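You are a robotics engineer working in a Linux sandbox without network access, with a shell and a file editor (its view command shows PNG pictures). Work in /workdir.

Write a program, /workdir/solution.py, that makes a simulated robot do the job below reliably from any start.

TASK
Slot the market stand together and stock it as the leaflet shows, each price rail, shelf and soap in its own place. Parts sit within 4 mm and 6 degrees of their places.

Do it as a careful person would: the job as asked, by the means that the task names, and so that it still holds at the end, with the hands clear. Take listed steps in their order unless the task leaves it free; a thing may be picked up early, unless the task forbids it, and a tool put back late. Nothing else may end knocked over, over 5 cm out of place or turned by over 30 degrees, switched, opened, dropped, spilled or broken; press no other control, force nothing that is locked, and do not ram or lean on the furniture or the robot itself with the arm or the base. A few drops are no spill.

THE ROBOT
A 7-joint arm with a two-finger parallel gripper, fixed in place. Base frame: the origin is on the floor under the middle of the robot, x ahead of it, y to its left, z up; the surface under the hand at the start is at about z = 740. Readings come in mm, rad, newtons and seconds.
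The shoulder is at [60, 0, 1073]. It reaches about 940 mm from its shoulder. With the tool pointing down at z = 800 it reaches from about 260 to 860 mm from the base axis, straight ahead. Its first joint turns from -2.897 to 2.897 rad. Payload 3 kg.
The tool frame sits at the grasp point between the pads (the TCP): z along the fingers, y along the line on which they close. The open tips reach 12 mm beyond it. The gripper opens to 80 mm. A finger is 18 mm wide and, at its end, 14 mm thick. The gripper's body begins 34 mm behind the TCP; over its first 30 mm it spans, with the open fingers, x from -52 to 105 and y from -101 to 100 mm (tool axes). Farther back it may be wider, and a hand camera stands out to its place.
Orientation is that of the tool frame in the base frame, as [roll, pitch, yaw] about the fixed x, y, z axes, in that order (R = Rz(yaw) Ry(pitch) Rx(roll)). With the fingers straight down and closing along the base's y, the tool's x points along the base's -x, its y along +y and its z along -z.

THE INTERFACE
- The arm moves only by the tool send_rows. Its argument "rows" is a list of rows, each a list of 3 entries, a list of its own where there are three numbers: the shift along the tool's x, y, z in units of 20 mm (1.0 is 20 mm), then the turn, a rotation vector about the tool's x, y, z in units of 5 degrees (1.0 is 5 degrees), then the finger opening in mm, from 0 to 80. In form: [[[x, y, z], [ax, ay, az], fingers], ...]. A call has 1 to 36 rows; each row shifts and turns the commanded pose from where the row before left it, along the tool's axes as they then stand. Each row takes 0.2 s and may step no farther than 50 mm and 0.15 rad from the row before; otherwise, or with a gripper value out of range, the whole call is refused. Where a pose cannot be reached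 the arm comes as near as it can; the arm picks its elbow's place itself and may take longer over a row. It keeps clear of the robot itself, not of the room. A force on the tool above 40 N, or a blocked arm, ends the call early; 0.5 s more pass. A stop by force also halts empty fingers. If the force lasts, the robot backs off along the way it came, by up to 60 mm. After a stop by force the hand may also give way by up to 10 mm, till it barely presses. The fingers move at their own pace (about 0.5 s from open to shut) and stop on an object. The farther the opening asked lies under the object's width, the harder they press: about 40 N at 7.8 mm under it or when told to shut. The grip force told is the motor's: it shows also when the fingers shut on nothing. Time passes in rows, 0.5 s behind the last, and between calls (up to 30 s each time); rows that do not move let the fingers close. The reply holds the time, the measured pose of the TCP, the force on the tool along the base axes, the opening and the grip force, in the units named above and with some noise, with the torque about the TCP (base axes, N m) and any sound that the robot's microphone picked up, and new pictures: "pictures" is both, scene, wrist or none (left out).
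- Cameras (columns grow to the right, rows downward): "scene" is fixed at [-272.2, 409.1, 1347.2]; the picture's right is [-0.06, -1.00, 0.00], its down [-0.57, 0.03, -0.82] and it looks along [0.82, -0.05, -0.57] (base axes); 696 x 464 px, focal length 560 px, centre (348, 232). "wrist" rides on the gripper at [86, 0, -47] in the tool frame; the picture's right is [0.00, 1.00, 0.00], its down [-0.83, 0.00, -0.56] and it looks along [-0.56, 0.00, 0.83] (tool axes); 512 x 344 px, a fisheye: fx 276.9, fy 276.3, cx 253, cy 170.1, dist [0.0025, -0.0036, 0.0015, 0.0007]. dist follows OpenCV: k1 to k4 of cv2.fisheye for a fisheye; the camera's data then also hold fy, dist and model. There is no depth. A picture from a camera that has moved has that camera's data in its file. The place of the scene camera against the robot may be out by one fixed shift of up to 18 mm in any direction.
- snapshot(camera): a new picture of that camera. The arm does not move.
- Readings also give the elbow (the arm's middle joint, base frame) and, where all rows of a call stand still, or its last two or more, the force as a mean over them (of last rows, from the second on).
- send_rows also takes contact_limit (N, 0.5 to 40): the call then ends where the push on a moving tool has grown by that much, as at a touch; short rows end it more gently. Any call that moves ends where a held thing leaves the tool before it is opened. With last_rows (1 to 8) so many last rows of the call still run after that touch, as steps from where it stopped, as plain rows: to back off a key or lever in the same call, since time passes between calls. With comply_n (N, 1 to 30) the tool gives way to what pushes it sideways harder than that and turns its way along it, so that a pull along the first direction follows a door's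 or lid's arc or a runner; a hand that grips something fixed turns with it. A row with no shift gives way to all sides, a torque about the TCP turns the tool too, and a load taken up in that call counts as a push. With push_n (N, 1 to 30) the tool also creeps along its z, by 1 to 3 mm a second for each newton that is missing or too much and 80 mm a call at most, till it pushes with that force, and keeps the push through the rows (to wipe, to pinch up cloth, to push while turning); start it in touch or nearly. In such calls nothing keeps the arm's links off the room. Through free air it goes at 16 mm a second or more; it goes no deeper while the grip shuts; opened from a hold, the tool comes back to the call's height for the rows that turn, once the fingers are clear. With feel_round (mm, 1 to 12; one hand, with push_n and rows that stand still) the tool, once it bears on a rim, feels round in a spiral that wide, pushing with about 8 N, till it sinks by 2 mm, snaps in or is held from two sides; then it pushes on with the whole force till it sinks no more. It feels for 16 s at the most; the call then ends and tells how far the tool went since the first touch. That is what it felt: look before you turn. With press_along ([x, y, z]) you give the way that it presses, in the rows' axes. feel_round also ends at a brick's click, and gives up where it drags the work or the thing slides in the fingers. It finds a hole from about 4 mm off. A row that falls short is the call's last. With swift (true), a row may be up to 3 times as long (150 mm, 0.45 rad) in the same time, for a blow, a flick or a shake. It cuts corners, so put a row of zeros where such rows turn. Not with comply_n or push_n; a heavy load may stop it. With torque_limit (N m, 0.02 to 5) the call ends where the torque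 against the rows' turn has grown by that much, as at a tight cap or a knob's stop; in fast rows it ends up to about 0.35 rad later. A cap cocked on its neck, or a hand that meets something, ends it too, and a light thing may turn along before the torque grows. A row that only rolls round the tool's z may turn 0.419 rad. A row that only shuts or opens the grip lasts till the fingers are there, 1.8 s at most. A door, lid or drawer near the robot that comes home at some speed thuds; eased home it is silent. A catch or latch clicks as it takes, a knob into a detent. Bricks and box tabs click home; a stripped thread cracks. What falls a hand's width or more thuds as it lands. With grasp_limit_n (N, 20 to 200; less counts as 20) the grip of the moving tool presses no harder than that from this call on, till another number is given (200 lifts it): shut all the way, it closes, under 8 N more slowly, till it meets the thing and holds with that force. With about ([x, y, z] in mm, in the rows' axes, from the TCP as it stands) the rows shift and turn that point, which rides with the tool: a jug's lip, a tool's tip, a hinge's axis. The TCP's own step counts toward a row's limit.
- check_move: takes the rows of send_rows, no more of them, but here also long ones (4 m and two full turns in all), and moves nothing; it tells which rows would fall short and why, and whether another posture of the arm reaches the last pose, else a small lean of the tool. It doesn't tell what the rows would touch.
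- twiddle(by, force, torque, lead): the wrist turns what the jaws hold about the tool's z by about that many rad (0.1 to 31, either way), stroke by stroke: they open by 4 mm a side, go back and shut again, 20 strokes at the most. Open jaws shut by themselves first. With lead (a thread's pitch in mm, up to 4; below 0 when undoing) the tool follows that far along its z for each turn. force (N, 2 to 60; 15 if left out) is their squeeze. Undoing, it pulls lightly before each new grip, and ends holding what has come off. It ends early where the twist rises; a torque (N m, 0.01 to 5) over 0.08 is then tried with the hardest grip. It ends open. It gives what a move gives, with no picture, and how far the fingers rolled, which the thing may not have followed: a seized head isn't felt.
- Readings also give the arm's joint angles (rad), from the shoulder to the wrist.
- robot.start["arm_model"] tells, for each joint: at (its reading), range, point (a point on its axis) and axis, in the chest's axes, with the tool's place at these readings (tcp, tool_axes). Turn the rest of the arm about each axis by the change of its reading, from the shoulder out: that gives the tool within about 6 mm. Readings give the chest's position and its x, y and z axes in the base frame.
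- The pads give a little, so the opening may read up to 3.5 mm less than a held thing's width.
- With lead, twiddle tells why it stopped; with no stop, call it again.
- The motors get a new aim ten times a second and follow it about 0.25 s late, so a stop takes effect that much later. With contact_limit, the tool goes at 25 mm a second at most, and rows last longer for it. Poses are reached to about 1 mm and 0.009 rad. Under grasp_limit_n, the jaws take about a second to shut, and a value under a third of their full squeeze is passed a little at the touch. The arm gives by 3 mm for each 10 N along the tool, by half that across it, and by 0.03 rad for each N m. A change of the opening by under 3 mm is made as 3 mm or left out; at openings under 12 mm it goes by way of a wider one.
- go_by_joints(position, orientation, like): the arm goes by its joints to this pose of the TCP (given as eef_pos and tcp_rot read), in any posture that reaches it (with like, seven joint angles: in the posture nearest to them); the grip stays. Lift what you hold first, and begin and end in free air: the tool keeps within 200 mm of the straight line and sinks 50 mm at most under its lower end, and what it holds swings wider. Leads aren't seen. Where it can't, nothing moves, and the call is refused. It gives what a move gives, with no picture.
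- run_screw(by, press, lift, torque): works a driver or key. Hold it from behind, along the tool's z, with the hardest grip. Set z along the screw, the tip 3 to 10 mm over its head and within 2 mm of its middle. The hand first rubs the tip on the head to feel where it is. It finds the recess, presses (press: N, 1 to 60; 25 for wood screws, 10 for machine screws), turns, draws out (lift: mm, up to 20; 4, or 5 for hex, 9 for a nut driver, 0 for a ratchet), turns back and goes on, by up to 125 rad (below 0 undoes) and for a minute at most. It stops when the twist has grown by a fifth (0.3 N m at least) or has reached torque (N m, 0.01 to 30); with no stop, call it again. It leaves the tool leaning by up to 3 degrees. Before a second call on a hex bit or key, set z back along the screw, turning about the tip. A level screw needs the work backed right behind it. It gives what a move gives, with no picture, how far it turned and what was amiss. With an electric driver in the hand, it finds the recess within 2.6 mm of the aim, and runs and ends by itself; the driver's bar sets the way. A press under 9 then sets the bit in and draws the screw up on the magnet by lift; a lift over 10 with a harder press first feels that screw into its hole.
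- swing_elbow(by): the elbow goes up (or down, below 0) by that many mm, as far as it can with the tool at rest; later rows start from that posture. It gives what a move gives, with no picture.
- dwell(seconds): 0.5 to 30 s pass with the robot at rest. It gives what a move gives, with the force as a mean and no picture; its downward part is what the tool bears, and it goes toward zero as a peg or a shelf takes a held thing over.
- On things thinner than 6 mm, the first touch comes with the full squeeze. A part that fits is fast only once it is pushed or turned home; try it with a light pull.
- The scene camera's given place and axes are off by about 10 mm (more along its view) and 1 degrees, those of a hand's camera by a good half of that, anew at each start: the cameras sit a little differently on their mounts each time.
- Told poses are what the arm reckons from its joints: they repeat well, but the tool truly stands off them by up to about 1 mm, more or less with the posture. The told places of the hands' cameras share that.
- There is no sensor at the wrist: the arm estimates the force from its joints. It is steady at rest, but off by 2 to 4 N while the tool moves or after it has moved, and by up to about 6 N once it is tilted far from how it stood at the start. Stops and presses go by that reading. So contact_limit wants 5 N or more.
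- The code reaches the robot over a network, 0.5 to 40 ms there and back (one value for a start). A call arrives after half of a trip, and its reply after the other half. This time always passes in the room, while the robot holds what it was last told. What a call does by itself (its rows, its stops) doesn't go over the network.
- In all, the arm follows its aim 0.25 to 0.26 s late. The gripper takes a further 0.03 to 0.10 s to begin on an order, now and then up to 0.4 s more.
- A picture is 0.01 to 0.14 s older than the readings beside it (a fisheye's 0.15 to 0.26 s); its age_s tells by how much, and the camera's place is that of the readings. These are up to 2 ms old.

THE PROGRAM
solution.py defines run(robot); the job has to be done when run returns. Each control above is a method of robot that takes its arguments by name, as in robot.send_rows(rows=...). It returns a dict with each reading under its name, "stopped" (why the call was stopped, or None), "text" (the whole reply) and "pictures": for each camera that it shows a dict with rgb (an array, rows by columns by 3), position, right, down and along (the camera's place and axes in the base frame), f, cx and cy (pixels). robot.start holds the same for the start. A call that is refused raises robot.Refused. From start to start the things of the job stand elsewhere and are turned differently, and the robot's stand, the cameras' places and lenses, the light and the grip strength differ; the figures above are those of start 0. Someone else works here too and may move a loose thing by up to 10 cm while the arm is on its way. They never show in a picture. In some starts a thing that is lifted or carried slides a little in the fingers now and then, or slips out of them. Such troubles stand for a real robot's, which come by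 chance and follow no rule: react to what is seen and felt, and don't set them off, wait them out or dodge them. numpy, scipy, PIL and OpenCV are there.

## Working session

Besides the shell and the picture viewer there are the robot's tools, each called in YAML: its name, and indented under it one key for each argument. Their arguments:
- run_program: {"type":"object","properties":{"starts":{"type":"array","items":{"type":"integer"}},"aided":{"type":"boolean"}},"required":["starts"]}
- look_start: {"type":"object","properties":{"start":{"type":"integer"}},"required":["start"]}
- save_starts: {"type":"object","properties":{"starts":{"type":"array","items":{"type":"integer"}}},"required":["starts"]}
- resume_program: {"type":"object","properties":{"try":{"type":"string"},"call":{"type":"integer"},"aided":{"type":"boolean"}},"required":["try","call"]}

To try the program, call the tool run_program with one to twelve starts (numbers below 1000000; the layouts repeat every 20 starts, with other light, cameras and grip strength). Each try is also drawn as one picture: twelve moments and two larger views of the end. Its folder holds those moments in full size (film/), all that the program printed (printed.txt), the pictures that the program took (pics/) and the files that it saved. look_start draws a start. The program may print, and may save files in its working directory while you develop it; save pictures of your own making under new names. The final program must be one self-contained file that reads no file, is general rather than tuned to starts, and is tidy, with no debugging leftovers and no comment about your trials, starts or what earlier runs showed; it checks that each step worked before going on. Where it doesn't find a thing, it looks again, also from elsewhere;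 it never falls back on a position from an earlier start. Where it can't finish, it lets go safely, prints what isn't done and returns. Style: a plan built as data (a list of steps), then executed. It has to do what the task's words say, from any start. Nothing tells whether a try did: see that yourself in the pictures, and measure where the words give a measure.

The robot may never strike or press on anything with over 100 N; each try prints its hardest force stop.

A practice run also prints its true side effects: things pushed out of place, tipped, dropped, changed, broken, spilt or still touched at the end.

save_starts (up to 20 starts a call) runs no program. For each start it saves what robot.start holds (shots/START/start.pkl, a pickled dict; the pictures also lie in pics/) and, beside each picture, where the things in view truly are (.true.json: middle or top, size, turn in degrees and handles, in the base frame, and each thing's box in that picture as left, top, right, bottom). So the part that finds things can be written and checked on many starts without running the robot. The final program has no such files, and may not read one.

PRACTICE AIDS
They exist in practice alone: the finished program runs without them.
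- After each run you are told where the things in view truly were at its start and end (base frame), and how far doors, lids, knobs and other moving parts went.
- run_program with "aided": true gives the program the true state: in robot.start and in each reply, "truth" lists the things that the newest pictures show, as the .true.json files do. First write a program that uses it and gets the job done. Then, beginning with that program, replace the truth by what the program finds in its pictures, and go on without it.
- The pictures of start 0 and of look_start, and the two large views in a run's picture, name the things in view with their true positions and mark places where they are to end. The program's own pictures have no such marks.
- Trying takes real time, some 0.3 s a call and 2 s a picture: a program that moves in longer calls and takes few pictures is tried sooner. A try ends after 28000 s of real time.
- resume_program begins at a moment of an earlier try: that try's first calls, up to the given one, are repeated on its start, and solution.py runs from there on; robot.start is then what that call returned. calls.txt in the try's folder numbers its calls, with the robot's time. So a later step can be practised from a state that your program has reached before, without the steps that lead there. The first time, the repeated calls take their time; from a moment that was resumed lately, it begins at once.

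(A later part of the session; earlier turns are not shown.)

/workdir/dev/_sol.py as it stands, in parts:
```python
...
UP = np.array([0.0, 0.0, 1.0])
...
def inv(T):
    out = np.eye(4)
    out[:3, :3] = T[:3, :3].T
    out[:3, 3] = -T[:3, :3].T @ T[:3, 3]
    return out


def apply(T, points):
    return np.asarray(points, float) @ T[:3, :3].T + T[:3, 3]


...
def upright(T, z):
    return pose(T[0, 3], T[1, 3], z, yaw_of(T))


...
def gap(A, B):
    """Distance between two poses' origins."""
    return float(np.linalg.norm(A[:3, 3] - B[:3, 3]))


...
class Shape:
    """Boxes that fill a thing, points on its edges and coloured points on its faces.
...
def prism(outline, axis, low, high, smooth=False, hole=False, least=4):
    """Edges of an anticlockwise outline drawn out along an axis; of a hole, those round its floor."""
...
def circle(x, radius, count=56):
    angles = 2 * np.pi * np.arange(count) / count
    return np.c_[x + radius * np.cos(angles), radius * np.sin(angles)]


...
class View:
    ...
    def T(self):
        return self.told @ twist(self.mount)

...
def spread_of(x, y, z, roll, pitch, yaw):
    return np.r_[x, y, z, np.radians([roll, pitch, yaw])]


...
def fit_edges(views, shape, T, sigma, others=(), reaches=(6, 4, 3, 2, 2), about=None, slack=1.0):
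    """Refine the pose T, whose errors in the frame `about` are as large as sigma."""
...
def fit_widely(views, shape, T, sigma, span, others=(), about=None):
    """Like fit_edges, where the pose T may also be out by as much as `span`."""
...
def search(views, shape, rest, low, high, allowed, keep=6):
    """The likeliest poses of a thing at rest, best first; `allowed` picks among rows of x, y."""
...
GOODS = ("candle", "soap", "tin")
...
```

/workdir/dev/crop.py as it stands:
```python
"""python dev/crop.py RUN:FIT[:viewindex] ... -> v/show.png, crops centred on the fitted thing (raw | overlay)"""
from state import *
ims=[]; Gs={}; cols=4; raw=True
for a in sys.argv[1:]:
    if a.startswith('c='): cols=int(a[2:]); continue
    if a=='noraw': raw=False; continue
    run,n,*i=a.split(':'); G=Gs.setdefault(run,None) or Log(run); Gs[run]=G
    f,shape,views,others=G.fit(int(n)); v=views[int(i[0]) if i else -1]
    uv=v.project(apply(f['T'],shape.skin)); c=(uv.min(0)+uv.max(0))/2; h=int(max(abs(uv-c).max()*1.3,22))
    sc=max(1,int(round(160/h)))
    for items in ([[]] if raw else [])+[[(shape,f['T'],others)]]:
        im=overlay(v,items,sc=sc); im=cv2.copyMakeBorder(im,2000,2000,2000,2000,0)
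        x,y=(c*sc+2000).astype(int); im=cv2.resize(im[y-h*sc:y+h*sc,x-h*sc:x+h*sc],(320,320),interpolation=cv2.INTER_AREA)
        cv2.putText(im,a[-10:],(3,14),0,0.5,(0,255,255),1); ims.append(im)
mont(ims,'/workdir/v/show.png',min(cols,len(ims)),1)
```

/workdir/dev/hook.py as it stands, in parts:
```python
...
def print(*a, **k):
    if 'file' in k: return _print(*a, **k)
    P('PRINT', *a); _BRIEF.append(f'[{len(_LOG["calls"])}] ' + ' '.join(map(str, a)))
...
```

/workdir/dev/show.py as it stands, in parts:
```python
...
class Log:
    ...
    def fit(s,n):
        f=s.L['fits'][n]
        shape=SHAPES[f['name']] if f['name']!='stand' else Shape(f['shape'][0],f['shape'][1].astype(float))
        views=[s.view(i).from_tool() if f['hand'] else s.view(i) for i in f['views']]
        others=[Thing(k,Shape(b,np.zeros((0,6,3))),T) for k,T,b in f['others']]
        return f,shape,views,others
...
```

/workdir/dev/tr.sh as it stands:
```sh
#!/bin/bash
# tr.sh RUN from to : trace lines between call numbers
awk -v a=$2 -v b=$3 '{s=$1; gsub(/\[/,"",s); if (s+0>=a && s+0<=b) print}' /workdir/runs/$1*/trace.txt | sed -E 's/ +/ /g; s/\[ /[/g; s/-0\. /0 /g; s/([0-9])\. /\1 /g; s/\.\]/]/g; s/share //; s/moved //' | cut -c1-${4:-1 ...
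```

View /workdir/v/show.png

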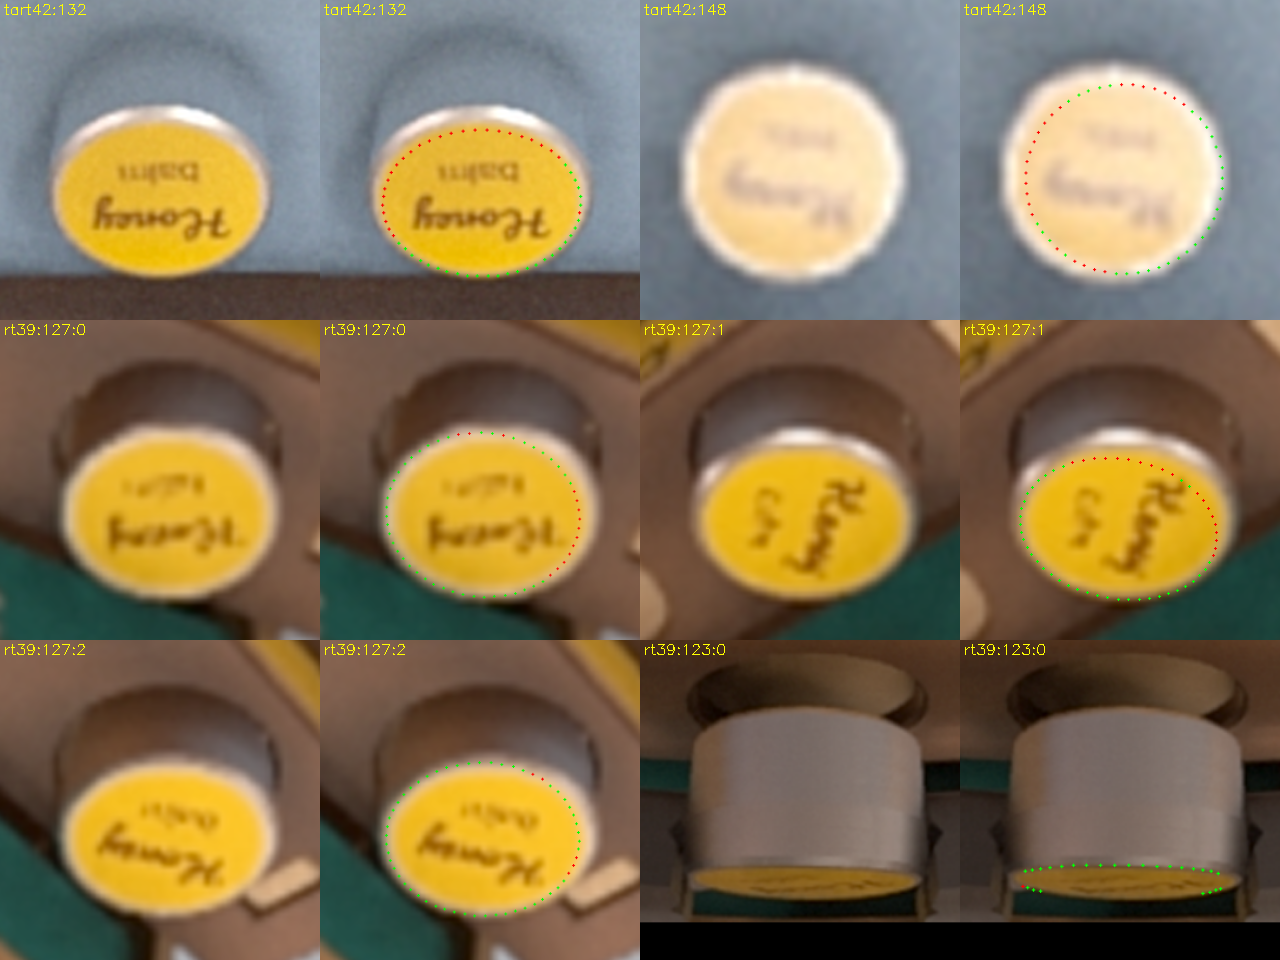

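```bash
cd /workdir/dev; cat > t31.py <<'EOF'
from state import *
import glob
def lid(R,z):
    e=prism(circle(0,R),2,0,z,smooth=True); e=e[e[:,2,2]>.5]; e[:,3],e[:,4:]=UP,6*e[:,3:4]
    return Shape([(-18,-18,0),(18,18,22)],e,[],True,'label')
Rs=np.arange(15.6,18.5,.3); tot=np.zeros(len(Rs)); zs=[]
for run in ['012_start%d'%s for s in (25,34,35,36,37,39,29,42)]:
    G=Log(run)
    for n,f in enumerate(G.L['fits']):
        if f['name']=='tin' and not f['hand'] and len(f['views'])==2:
            f,_,views,others=G.fit(n); T=upright(f['T'],G.L['table'])
            fits=[fit_edges(views,lid(R,22),T,spread_of(4,4,1,.1,.1,1),others,(4,3,2,2)) for R in Rs]
            m=np.array([x.merit/112 for x in fits]); tot+=m; zs.append((round(Rs[m.argmax()],1),round(fits[m.argmax()].T[2,3]-G.L['table'],1),round(m.max(),2)))
print(Rs,tot/len(zs)); print(zs)
G=Log('012_start25'); C=G.L['calls']
print(C[5][2].keys()); print(C[5][2]['text'])
import re
for i in list(range(0,570,25))+list(range(560,612,4)):
    r=C[i][2]
    if 'text' in r:
        m=re.search(r'joint angles: (\[.*?\])',r['text'])
        if m: print(i,m.group(1),np.round(r['eef_pos']))
EOF
python t31.py; ./tr.sh 012_start25 40 70
```

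```text
[15.6 15.9 16.2 16.5 16.8 17.1 17.4 17.7 18.  18.3] [-inf -inf -inf -inf -inf -inf -inf -inf -inf -inf]
[(np.float64(15.9), np.float64(0.8), np.float64(0.79)), (np.float64(15.9), np.float64(0.2), np.float64(-0.01)), (np.float64(15.9), np.float64(1.9), np.float64(0.65)), (np.float64(15.9), np.float64(1.0), np.float64(0.94)), (np.float64(15.9), np.float64(0.8), np.float64(0.97)), (np.float64(16.2), np.float64(0.7), np.float64(0.72)), (np.float64(16.2), np.float64(1.0), np.float64(0.75)), (np.float64(16.2), np.float64(0.3), np.float64(0.82)), (np.float64(15.6), np.float64(0.8), np.float64(0.73)), (np.float64(16.2), np.float64(0.7), np.float64(0.73)), (np.float64(15.9), np.float64(1.2), np.float64(0.73)), (np.float64(16.2), np.float64(-0.1), np.float64(0.87)), (np.float64(15.9), np.float64(0.7), np.float64(0.67)), (np.float64(16.2), np.float64(0.9), np.float64(0.73)), (np.float64(16.2), np.float64(0.6), np.float64(0.9)), (np.float64(16.2), np.float64(0.8), np.float64(0.66)), (np.float64(15.6), np.float64(0.0), np.float64(-inf)), (np.float64(18.3), np.float64(0.1), np.float64(0.05)), (np.float64(15.9), np.float64(0.9), np.float64(0.53)), (np.float64(16.2), np.float64(0.6), np.float64(0.9)), (np.float64(15.9), np.float64(1.5), np.float64(0.91)), (np.float64(15.9), np.float64(0.3), np.float64(0.95)), (np.float64(15.9), np.float64(1.1), np.float64(0.82)), (np.float64(15.6), np.float64(0.6), np.float64(0.72)), (np.float64(15.6), np.float64(0.6), np.float64(0.73))]
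dict_keys(['stopped', 'text', 'time_s', 'eef_pos', 'tcp_rot', 'force', 'mean force', 'torque', 'opening', 'finger_force', 'joint angles', 'elbow', "joints allow a turn about the tool's z of", 'chest position', 'chest axes'])
time_s: 9.3
eef_pos: [465.5, 356.5, 1091.0]
tcp_rot: [-3.14, -0.247, -2.416]
force: [-0.3, -3.1, -1.0]
mean force: [-0.31, -3.06, -0.92]
torque: [0.38, 0.02, 0.06]
opening: 79.9
finger_force: 0.0
joint angles: [0.799, 0.115, -0.082, 1.833, 0.005, 1.443, -0.01]
elbow: [147.1, 79.9, 1376.9]
joints allow a turn about the tool's z of: [2.094, -3.665]
chest position: [-0.1, 0.2, 1072.9]
chest axes: [[1.0, 0.0, 0.0], [0.0, 1.0, 0.0], [0.0, 0.0, 1.0]]
0 [1.194, -0.607, 0.4, 2.559, 0.244, 1.162, 1.431] [  34.  373. 1090.]
25 [0.871, 0.707, -0.159, 1.887, 0.194, 0.565, -0.126] [534. 409. 772.]
100 [1.063, 0.466, -0.188, 2.046, 0.127, 0.222, 0.016] [496. 512. 908.]
125 [0.431, 0.595, -0.086, 1.66, 0.494, 0.48, -0.766] [770. 271. 957.]
150 [0.585, 0.497, 0.044, 2.047, 0.555, 0.11, -0.705] [625. 368. 892.]
175 [0.26, 0.579, -0.126, 1.885, 0.117, 0.686, -2.155] [688.  89. 840.]
200 [0.234, 0.407, -0.143, 2.128, 0.098, 0.609, -2.201] [634.  50. 858.]
225 [0.634, 0.407, 0.003, 2.231, 0.023, 0.503, -1.742] [499. 326. 827.]
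250 [0.161, 0.597, -0.044, 1.993, 0.063, 0.553, -2.147] [661.  70. 797.]
275 [0.534, 0.443, 0.119, 2.028, -0.073, 0.691, -1.658] [535. 362. 866.]
300 [0.515, 0.436, 0.169, 1.784, -0.091, 0.935, -1.632] [572. 401. 954.]
325 [0.918, 0.613, 0.265, 1.792, -0.211, 0.766, -1.091] [322. 601. 858.]
350 [0.567, 0.401, 0.129, 2.257, -0.089, 0.497, -1.585] [468. 348. 824.]
375 [0.902, 1.007, 0.297, 1.339, -0.346, 0.845, -1.091] [377. 661. 772.]
400 [0.421, 0.4, 0.3, 2.051, -0.168, 0.723, -1.527] [508. 389. 890.]
475 [0.356, 0.614, 0.408, 1.494, -0.253, 1.086, -1.536] [610. 442. 973.]
500 [1.515, 0.599, -0.941, 2.714, -0.719, -0.316, 1.52] [410. 223. 778.]
525 [2.691, -0.808, -1.606, 1.794, -0.824, 1.381, 0.038] [ 507.  411. 1070.]
560 [2.686, -0.841, -1.936, 1.977, -1.236, 0.654, 0.621] [586. 408. 952.]
568 [2.857, -1.145, -1.59, 2.161, -1.358, 1.22, 0.922] [333. 496. 941.]
572 [2.859, -1.143, -1.59, 2.161, -1.358, 1.22, 0.925] [332. 497. 941.]
576 [2.859, -1.141, -1.597, 2.171, -1.37, 1.206, 0.946] [328. 497. 937.]
580 [2.857, -1.283, -1.562, 2.19, -1.489, 1.306, 1.009] [323. 496. 928.]
584 [2.859, -1.304, -1.56, 2.199, -1.515, 1.318, 1.025] [320. 495. 925.]
588 [2.845, -1.264, -1.485, 2.185, -1.435, 1.356, 1.004] [320. 495. 965.]
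596 [2.857, -0.838, -1.461, 2.225, -0.944, 1.288, -0.518] [242. 468. 996.]
600 [2.822, -0.817, -1.375, 2.182, -0.88, 1.356, -0.55] [ 242.  469. 1036.]
608 [2.026, 0.515, -0.559, 2.358, 0.593, 0.161, 0.136] [184. 525. 813.]
[41 91s] feel free end-goal [-0.1 0.3 -0.5] F [-0.6, -2.3, -1.4]
[47 96s] grip (0, 200.0) -> 5.9 23.8 F [-1.6, -2.9, -2.1]
[48 98s] insert panel
[52 103s] fit#3 panel HELD [v10,v11] 0.86 n 343 [-0.8 -0.1 0.8 0.2 -0.4 0 ]
[52 103s] fit#4 stand [v10] 1.00 n 111 [-0.1 -0.2 0.3 -0.1 0 0.1]
[56 106s] fit#5 panel HELD [v12,v13] 0.76 n 300 [2.4 0 3.2 -0.2 0.1 0.1]
[56 106s] fit#6 stand [v12] 1.00 n 108 [-0.3 0.1 0.2 0 -0.1 -0.1]
[56 106s] fit#7 stand [v12] 1.00 n 108 [0 0 0.2 0 -0.1 0 ]
[56 106s] lower [467.4 483.4 745.2 0 -0.1 -46 ] 15.0
[61 115s] feel TOUCH end-goal [-0.7 0.8 4.8] F [-1.1, -2.0, -2.0]
[61 115s] -> lower True
[70 125s] fit#8 stand [v14] 0.63 n 377 [1.1 -4.6 -0.1 -0.1 0.2 0.7]
[70 125s] find_stand
```

```bash
cd /workdir; python dev/show.py 012_start25 f3 f5 s=2 c=2; cat > dev/t32.py <<'EOF'
from state import *
import glob,collections
H=collections.defaultdict(list)
for d in sorted(glob.glob('/workdir/runs/012_*')):
    run=d.split('/')[-1]; G=Log(run); C=G.L['calls']
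    J=np.array([[i,*c[2]['joint angles']] for i,c in enumerate(C) if 'joint angles' in c[2]])
    i=abs(J[:,3]).argmax(); print(run[-2:],'max|J3|',J[i].round(2),'minJ6',J[:,6].min(),'max|J5|',abs(J[:,5]).max(),'J7',J[:,7].min(),J[:,7].max(), 'short',sum('out of reach' in c[2].get('text','') for c in C))
    for n,f in enumerate(G.L['fits']):
        if f['hand']: H[f['name'].split()[-1]].append((round(f['share'],2),run[-2:],n,f['D'].round(1)))
for k,v in H.items():
    print(k,len(v),'median share',np.median([x[0] for x in v]),'std',np.std([x[3] for x in v],0).round(1))
    for x in sorted(v,key=lambda x:-np.linalg.norm(x[3]))[:4]: print('    ',*x)
EOF
cd dev; python t32.py
```

```text
25 max|J3| [536.     2.31  -1.06  -2.09   2.38  -1.83   0.52   0.63] minJ6 -0.335 max|J5| 1.85 J7 -2.246 1.778 short 11
29 max|J3| [744.    -1.15  -0.61   2.72   2.37   0.62   0.04   0.3 ] minJ6 -0.557 max|J5| 2.121 J7 -3.089 1.264 short 0
33 max|J3| [ 1.    0.71  0.14  0.6   1.83 -0.07  1.44  0.05] minJ6 -0.065 max|J5| 0.469 J7 -2.229 1.307 short 0
34 max|J3| [683.    -1.61  -0.21   2.58   2.75   0.49   0.24  -0.64] minJ6 -0.152 max|J5| 1.763 J7 -3.056 1.307 short 0
35 max|J3| [754.     1.7    0.38  -0.86   2.07   0.3    0.77   0.67] minJ6 -0.113 max|J5| 1.258 J7 -2.93 2.079 short 0
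36 max|J3| [481.    -0.71   0.72   0.89   2.    -0.23   0.74  -1.61] minJ6 -0.187 max|J5| 0.553 J7 -2.224 1.374 short 0
37 max|J3| [504.    -1.24  -0.57   2.48   2.55  -0.05  -0.07   1.13] minJ6 -0.072 max|J5| 1.754 J7 -3.25 1.923 short 0
38 max|J3| [144.     0.88   0.83  -1.18   1.99   0.41   0.72   1.12] minJ6 0.307 max|J5| 0.525 J7 -3.248 1.916 short 0
39 max|J3| [609.    -1.3   -0.64   2.54   2.17   0.73   0.53  -1.38] minJ6 -0.312 max|J5| 1.627 J7 -2.958 1.733 short 0
40 max|J3| [118.     0.8    0.65  -0.68   1.76   0.5    0.92   0.79] minJ6 0.124 max|J5| 0.709 J7 -2.276 1.435 short 0
41 max|J3| [118.     2.44   0.2   -1.84   2.3    0.25   0.9   -0.68] minJ6 0.386 max|J5| 0.949 J7 -3.304 1.885 short 0
42 max|J3| [654.    -1.    -0.64   2.61   2.24   1.4    0.41  -1.7 ] minJ6 -0.316 max|J5| 1.552 J7 -2.253 2.061 short 0
panel 50 median share 0.88 std [1.3 0.4 2.8 0.1 0.4 0.1]
     0.92 34 11 [ 7.9  0.7 15.6  0.   0.2  0.1]
     0.85 29 3 [ 4.1  0.9 11.8  0.2  0.5  0. ]
     0.76 25 5 [ 2.4  0.   3.2 -0.2  0.1  0.1]
     0.8 25 26 [-0.7 -0.3  2.2 -0.2  1.3 -0.1]
sign 31 median share 0.94 std [1.  0.4 0.5 0.1 0.2 0.1]
     0.85 25 83 [ 4.  -0.5 -0.7  0.1  0.  -0.1]
     0.87 25 32 [-2.  -0.3  1.1 -0.1  0.2 -0.1]
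     0.95 42 19 [-1.7  0.5  0.7  0.3 -0.1  0.2]
     0.89 29 70 [-0.5  0.4 -1.5  0.  -0.2  0.1]
rail 66 median share 0.79 std [1.  0.4 1.5 0.2 0.4 0.1]
     0.78 34 85 [  7.6   0.1 -11.1   0.    2.2  -0. ]
     0.75 25 51 [-0.3 -0.4 -2.2  0.2 -0.2 -0.1]
     0.81 42 22 [-2.   0.5  0.1  0.1  0.2  0.1]
     0.82 29 30 [ 0.   0.5 -1.9 -0.5 -0.3  0. ]
shelf 60 median share 0.91 std [0.4 0.5 0.5 0.3 0.3 0.2]
     0.91 35 53 [-0.3 -1.2  2.   0.5 -1.6 -0.4]
     0.78 35 51 [-0.2 -0.1 -2.  -0.8  1.6  0.1]
     0.9 42 46 [-1.7 -0.3 -0.3 -0.  -0.1  0.7]
     0.91 25 59 [-0.6 -1.3  0.5  0.1  0.1 -0.3]
candle 36 median share 0.92 std [0.9 0.3 0.9 0.1 1.8 0. ]
     0.91 37 89 [ 1.   0.2  0.1  0.  -4.8 -0. ]
     0.85 25 91 [-2.9  0.   2.4 -0.   2.3  0. ]
     0.95 34 136 [ 1.9  0.4 -1.3 -0.1 -3.7  0. ]
     0.83 25 99 [-1.7  0.1  2.2 -0.   3.3  0. ]
soap 50 median share 0.96 std [0.8 0.5 0.5 0.1 0.9 0. ]
     0.97 25 136 [-1.6  0.  -0.5 -0.1  3.1  0.1]
     0.93 42 96 [ 2.4  1.3 -1.2 -0.2  0.9  0.1]
     0.98 42 104 [-1.3  0.2 -0.4  0.1  2.7 -0. ]
     0.93 34 142 [ 1.8  0.9 -0.6 -0.1 -1.9  0. ]
tin 46 median share 0.88 std [1.7 0.1 1.1 0.  0.6 0. ]
     0.76 37 160 [-10.3  -0.    6.9   0.   -2.8  -0. ]
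     0.81 37 128 [-2.9  0.3  1.3 -0.  -1.3  0. ]
     0.82 37 130 [-2.1  0.   1.2 -0.  -0.2  0. ]
     0.88 42 120 [-0.5  0.2  0.5 -0.  -1.5  0. ]
```

View /workdir/v/show.png

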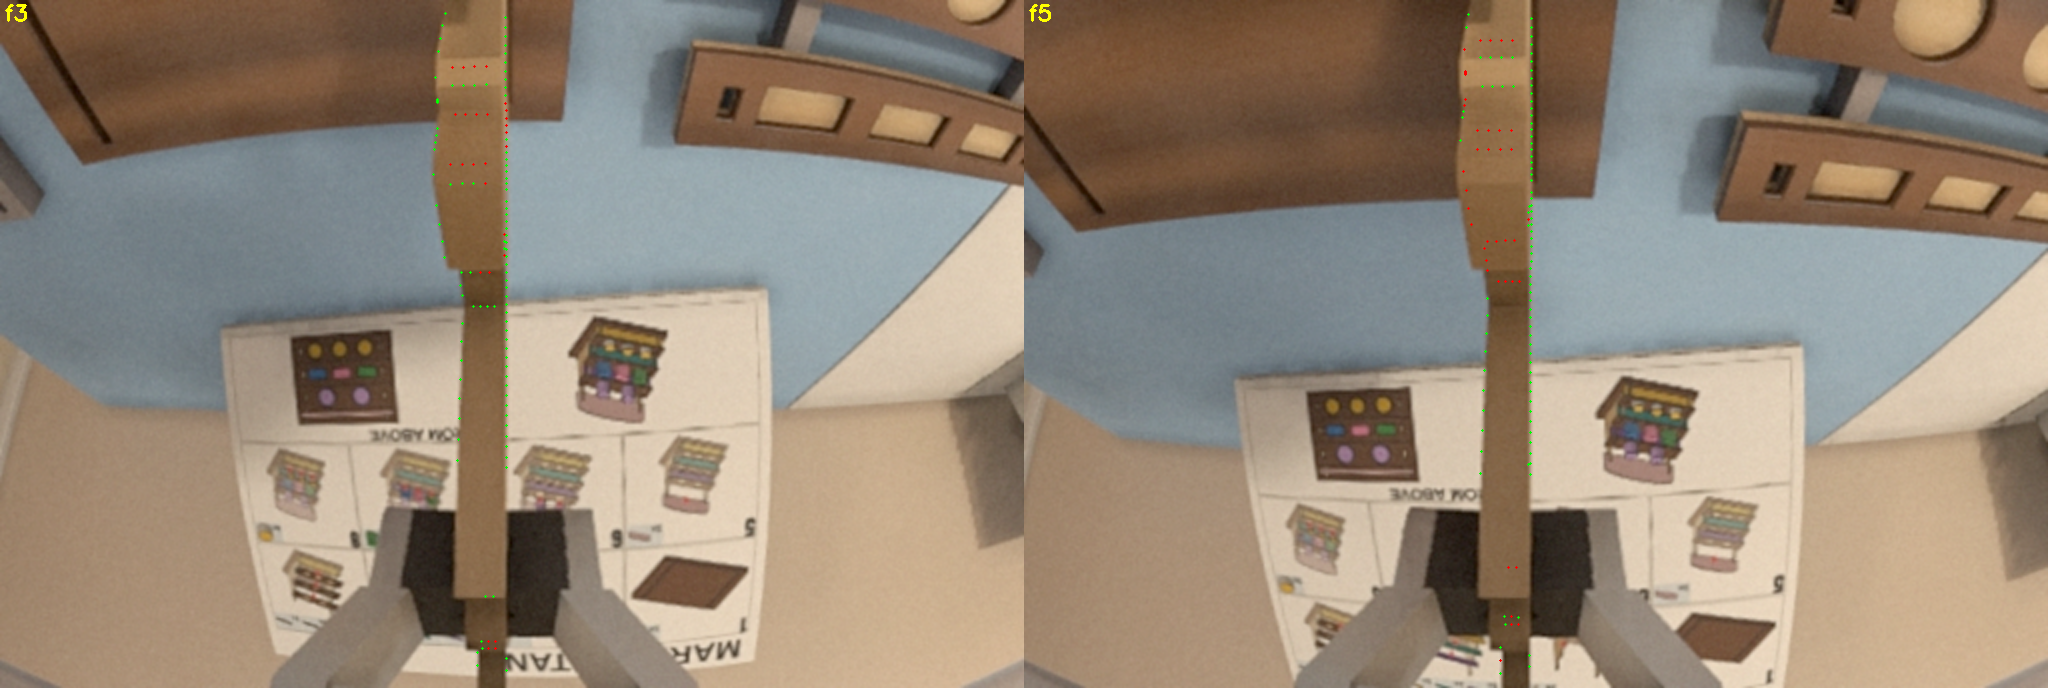

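```bash
cd /workdir; cat > dev/t33.py <<'EOF'
from state import *
import glob,collections
for run in ['012_start%d'%s for s in (25,29,34,35,36,37,42)]:
    G=Log(run); out=[]; last=None
    for n,f in enumerate(G.L['fits']):
        if not f['hand']: 
            if f['name']!='stand': last=None
            continue
        if f['name'].split()[-1] in GOODS: continue
        if last is None: last=f['T0']
        f,shape,views,others=G.fit(n); v=views[1]
        mid=apply(last,shape.middle); about=np.eye(4); about[:3,:3]=v.T[:3,:3]; about[:3,3]=mid
        a=fit_widely([v],shape,last,spread_of(4,4,.01,.01,.01,.01),np.zeros(6),others,about)
        d=(inv(about)@a.T@inv(last)@about)[:2,3]
        out.append(f"{f['name'].split()[-1][:2]}{d[0]:.1f},{d[1]:.1f}"+('?' if a.share<.6 else ''))
    print(run[-2:],' '.join(out))
EOF
cd dev; python t33.py; cd ..; python dev/crop.py 012_start25:3 012_start25:5 012_start34:11 012_start37:160:0
```

```text
25 pa0.8,1.0 pa0.2,3.9 pa0.1,0.5 pa-0.2,2.2 pa-0.2,0.3 pa-0.2,1.1 si1.7,-0.2 ra1.7,-0.5 ra1.7,-0.1 ra1.4,-0.7 ra1.3,-1.2 ra1.1,-1.8 ra1.3,-1.5 sh2.2,0.3 sh2.3,0.1 sh1.0,0.0 sh1.5,0.0 sh2.0,-0.3 sh1.0,0.4 si2.0,0.5 si1.9,0.7
29 pa-1.0,6.5 pa-1.0,6.0 pa0.3,0.5 pa0.2,0.6 si-0.4,0.7 ra-0.4,0.0 ra0.4,-0.8 ra0.7,-1.5 ra1.0,-1.6 ra0.8,-2.2 ra1.1,-1.1 sh-1.0,-0.4 sh-1.7,-0.5 sh0.7,0.1 sh2.0,-0.9 sh1.5,-0.8 sh0.9,-0.6 si0.4,-1.3 si0.3,-1.0
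34 pa0.3,-0.1 pa0.3,0.3 pa-0.7,14.3 pa-0.4,14.9 si-1.1,0.0 ra-0.5,0.0 ra-0.1,0.1 ra0.7,1.2 ra0.5,1.6 ra5.3,-9.9? ra4.9,-9.9 sh-0.8,-0.2 sh-1.4,0.2 sh-0.1,-0.1 sh-0.0,-0.1 sh-0.5,-0.4 sh-0.5,-0.3 si-0.8,-0.9 si-0.9,-0.7
35 pa0.0,-0.3 pa0.0,-0.1 pa-0.1,0.1 pa-0.2,0.2 si-0.8,0.2 ra-0.6,-0.4 ra-0.5,-0.5 ra-0.6,-1.1 ra-0.9,-0.9 ra-0.4,-0.1 ra-0.6,-0.2 sh-0.3,0.4 sh-0.9,0.4 sh-0.5,-0.4 sh-0.3,-0.2 sh-0.4,0.3 sh-0.7,0.1 si-0.8,0.0 si-0.8,-0.1
36 pa-1.0,-0.3 pa-1.0,0.2 pa-0.8,-0.3 pa-0.8,0.2 si0.9,0.8 ra0.8,0.9 ra1.0,0.8 ra0.9,-0.0 ra1.1,-0.2 ra0.5,0.3 ra0.7,0.5 sh0.8,0.5 sh0.1,0.1 sh1.7,0.0 sh1.0,0.1 sh0.4,0.6 sh0.5,0.6 si0.8,-0.2 si0.5,-0.2
37 pa-0.5,-1.3 pa-0.1,-1.5 pa-0.8,-0.6 pa-0.4,-0.2 si-0.5,0.2 ra-0.8,-0.3 ra-0.3,-0.7 ra-0.1,-0.2 ra-0.1,-0.6 ra0.3,-0.8 ra0.1,-1.2 sh-0.9,0.1 sh-0.6,-0.4 sh-0.6,-0.0 sh-0.5,0.1 sh-0.7,-0.7 sh-0.4,0.4 si-0.4,0.2 si-0.3,-0.1
42 pa-0.3,0.5 pa-0.4,0.4 pa-0.4,0.0 pa-0.6,0.4 si-2.2,-0.1 ra-1.9,1.3 ra-1.1,1.0 ra0.0,-1.0 ra0.5,-0.5 ra-0.0,-1.2 ra0.3,-1.4 sh-2.4,-0.3 sh-2.3,-0.4 sh-1.2,-0.6 sh-0.9,-0.5 sh-0.7,-0.3 sh-0.4,-0.3 si-1.2,0.1 si-1.2,0.2
```

View /workdir/v/show.png

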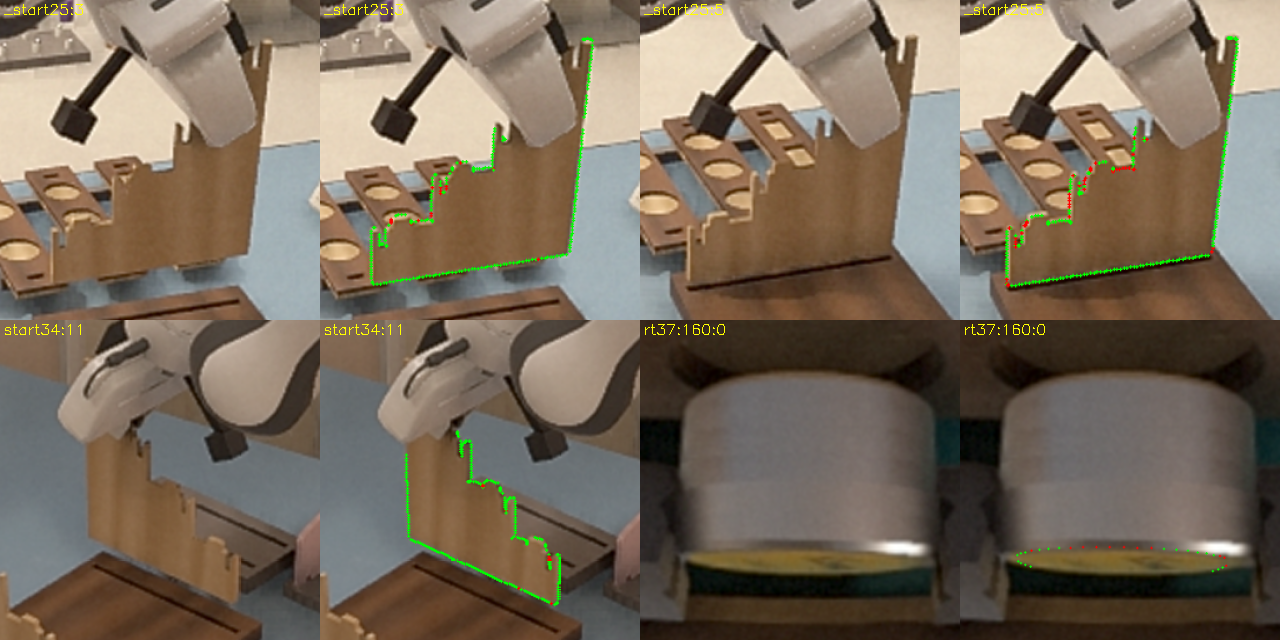

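```bash
cd /workdir; cat > dev/t34.py <<'EOF'
from state import *
import glob,collections
R=collections.defaultdict(list); tins=[]
for run in ['012_start%d'%s for s in (25,29,34,35,36,37,42)]:
    G=Log(run); last=None
    for n,f in enumerate(G.L['fits']):
        if not f['hand']: 
            if f['name']!='stand': last=None
            continue
        first=last is None
        if first: last=f['T0']
        f,shape,views,others=G.fit(n)
        ag=lambda T: fit_edges(views[:1],shape,T,spread_of(.4,.4,.4,.3,.3,.3),others,(2,2),np.eye(4))
        a,b=ag(last),ag(f['T'])
        R[f['name'].split()[-1]].append((round(b.merit-a.merit),round(a.share,2),round(b.share,2),a.count,run[-2:],n,round(gap(last,f['T']),1)))
        if f['name']=='tin' and first: tins.append((views[0],last,others))
for k,v in R.items():
    v=sorted(v,reverse=True); print(k,len(v),'median',v[len(v)//2]); print('   ',v[:7])
def body(R,z0,z1):
    e=prism(circle(0,R),2,z0,z1,smooth=True); return Shape([(-18,-18,0),(18,18,22)],e[e[:,2,2]<.5],[],True)
res=[(np.mean([fit_edges([v],body(R,z0,13),T,spread_of(.4,.4,.4,.3,.3,.3),o,(3,2,2),np.eye(4)).merit for v,T,o in tins]).round(1),R,z0) for R in (16.8,17.1,17.4,17.7,18) for z0 in (0,.7,1.4,2.1)]
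print(sorted(res)[::-1][:6])
EOF
cd dev; python t34.py 2>&1 | sed 's/np.float64//g'
```

```text
panel 30 median (35, 0.73, 0.81, 78, '36', 5, 2.0)
    [(139, 0.17, 0.83, 17, '34', 11, 17.4), (138, 0.2, 0.84, 20, '34', 13, 17.2), (121, 0.3, 0.86, 34, '42', 13, 1.5), (118, 0.28, 0.85, 30, '42', 11, 1.4), (115, 0.29, 0.82, 30, '42', 3, 1.1), (111, 0.3, 0.78, 32, '42', 5, 1.7), (103, 0.55, 0.87, 81, '37', 13, 1.9)]
sign 21 median (24, 0.58, 0.69, 61, '25', 83, 4.1)
    [(87, 0.39, 0.87, 36, '42', 19, 2.0), (73, 0.51, 1.0, 39, '34', 19, 1.7), (65, 0.5, 1.0, 37, '34', 120, 1.5), (56, 0.49, 0.93, 36, '34', 118, 1.6), (44, 0.81, 1.0, 94, '36', 70, 1.3), (39, 0.72, 0.94, 82, '29', 72, 1.9), (36, 0.63, 0.83, 67, '25', 32, 2.2)]
rail 42 median (12, 0.63, 0.68, 78, '35', 27, 1.2)
    [(108, 0.21, 0.73, 20, '25', 43, 1.6), (106, 0.0, 0.6, 0, '34', 87, 13.2), (101, 0.0, 0.6, 0, '34', 85, 13.0), (96, 0.35, 0.72, 41, '37', 24, 1.0), (94, 0.1, 0.64, 10, '25', 53, 2.2), (79, 0.24, 0.65, 23, '42', 22, 2.0), (66, 0.33, 0.68, 38, '37', 38, 0.6)]
shelf 42 median (5, 0.91, 0.93, 124, '25', 67, 0.6)
    [(117, 0.55, 0.91, 93, '25', 59, 1.5), (100, 0.6, 0.95, 82, '25', 69, 0.8), (93, 0.64, 0.94, 98, '37', 63, 1.4), (90, 0.64, 0.93, 98, '37', 65, 1.0), (86, 0.67, 0.93, 112, '34', 93, 1.0), (81, 0.74, 0.98, 123, '34', 95, 1.3), (80, 0.63, 0.87, 106, '42', 46, 1.5)]
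candle 28 median (26, 0.66, 0.96, 47, '29', 80, 1.2)
    [(71, 0.47, 0.99, 34, '36', 88, 1.1), (65, 0.5, 0.96, 36, '36', 86, 1.1), (55, 0.44, 0.86, 25, '42', 88, 2.2), (45, 0.54, 0.97, 31, '42', 86, 2.2), (34, 0.54, 0.88, 31, '42', 78, 1.3), (33, 0.67, 0.94, 48, '35', 99, 1.2), (32, 0.68, 0.96, 49, '35', 93, 1.0)]
soap 43 median (18, 0.81, 1.0, 43, '25', 130, 0.8)
    [(59, 0.45, 1.0, 24, '42', 104, 2.2), (56, 0.45, 1.0, 24, '37', 105, 1.7), (54, 0.51, 1.0, 27, '37', 97, 1.4), (54, 0.49, 1.0, 26, '37', 113, 1.9), (53, 0.53, 1.0, 28, '42', 96, 2.0), (53, 0.47, 0.98, 25, '37', 103, 1.4), (49, 0.55, 1.0, 29, '42', 102, 1.5)]
tin 42 median (9, 0.72, 0.81, 31, '36', 134, 0.7)
    [(43, 0.44, 0.95, 18, '25', 167, 1.3), (43, 0.28, 0.85, 11, '25', 144, 1.1), (36, 0.41, 0.88, 17, '25', 165, 1.1), (29, 0.59, 0.9, 24, '25', 146, 1.0), (27, 0.43, 0.74, 18, '29', 128, 0.9), (27, 0.33, 0.76, 14, '36', 128, 0.8), (25, 0.63, 0.93, 26, '36', 120, 0.8)]
[((16.2), 17.7, 0.7), ((14.6), 17.4, 0.7), ((12.9), 17.7, 1.4), ((11.1), 17.4, 0), ((10.6), 17.1, 0.7), ((10.3), 18, 1.4)]
```

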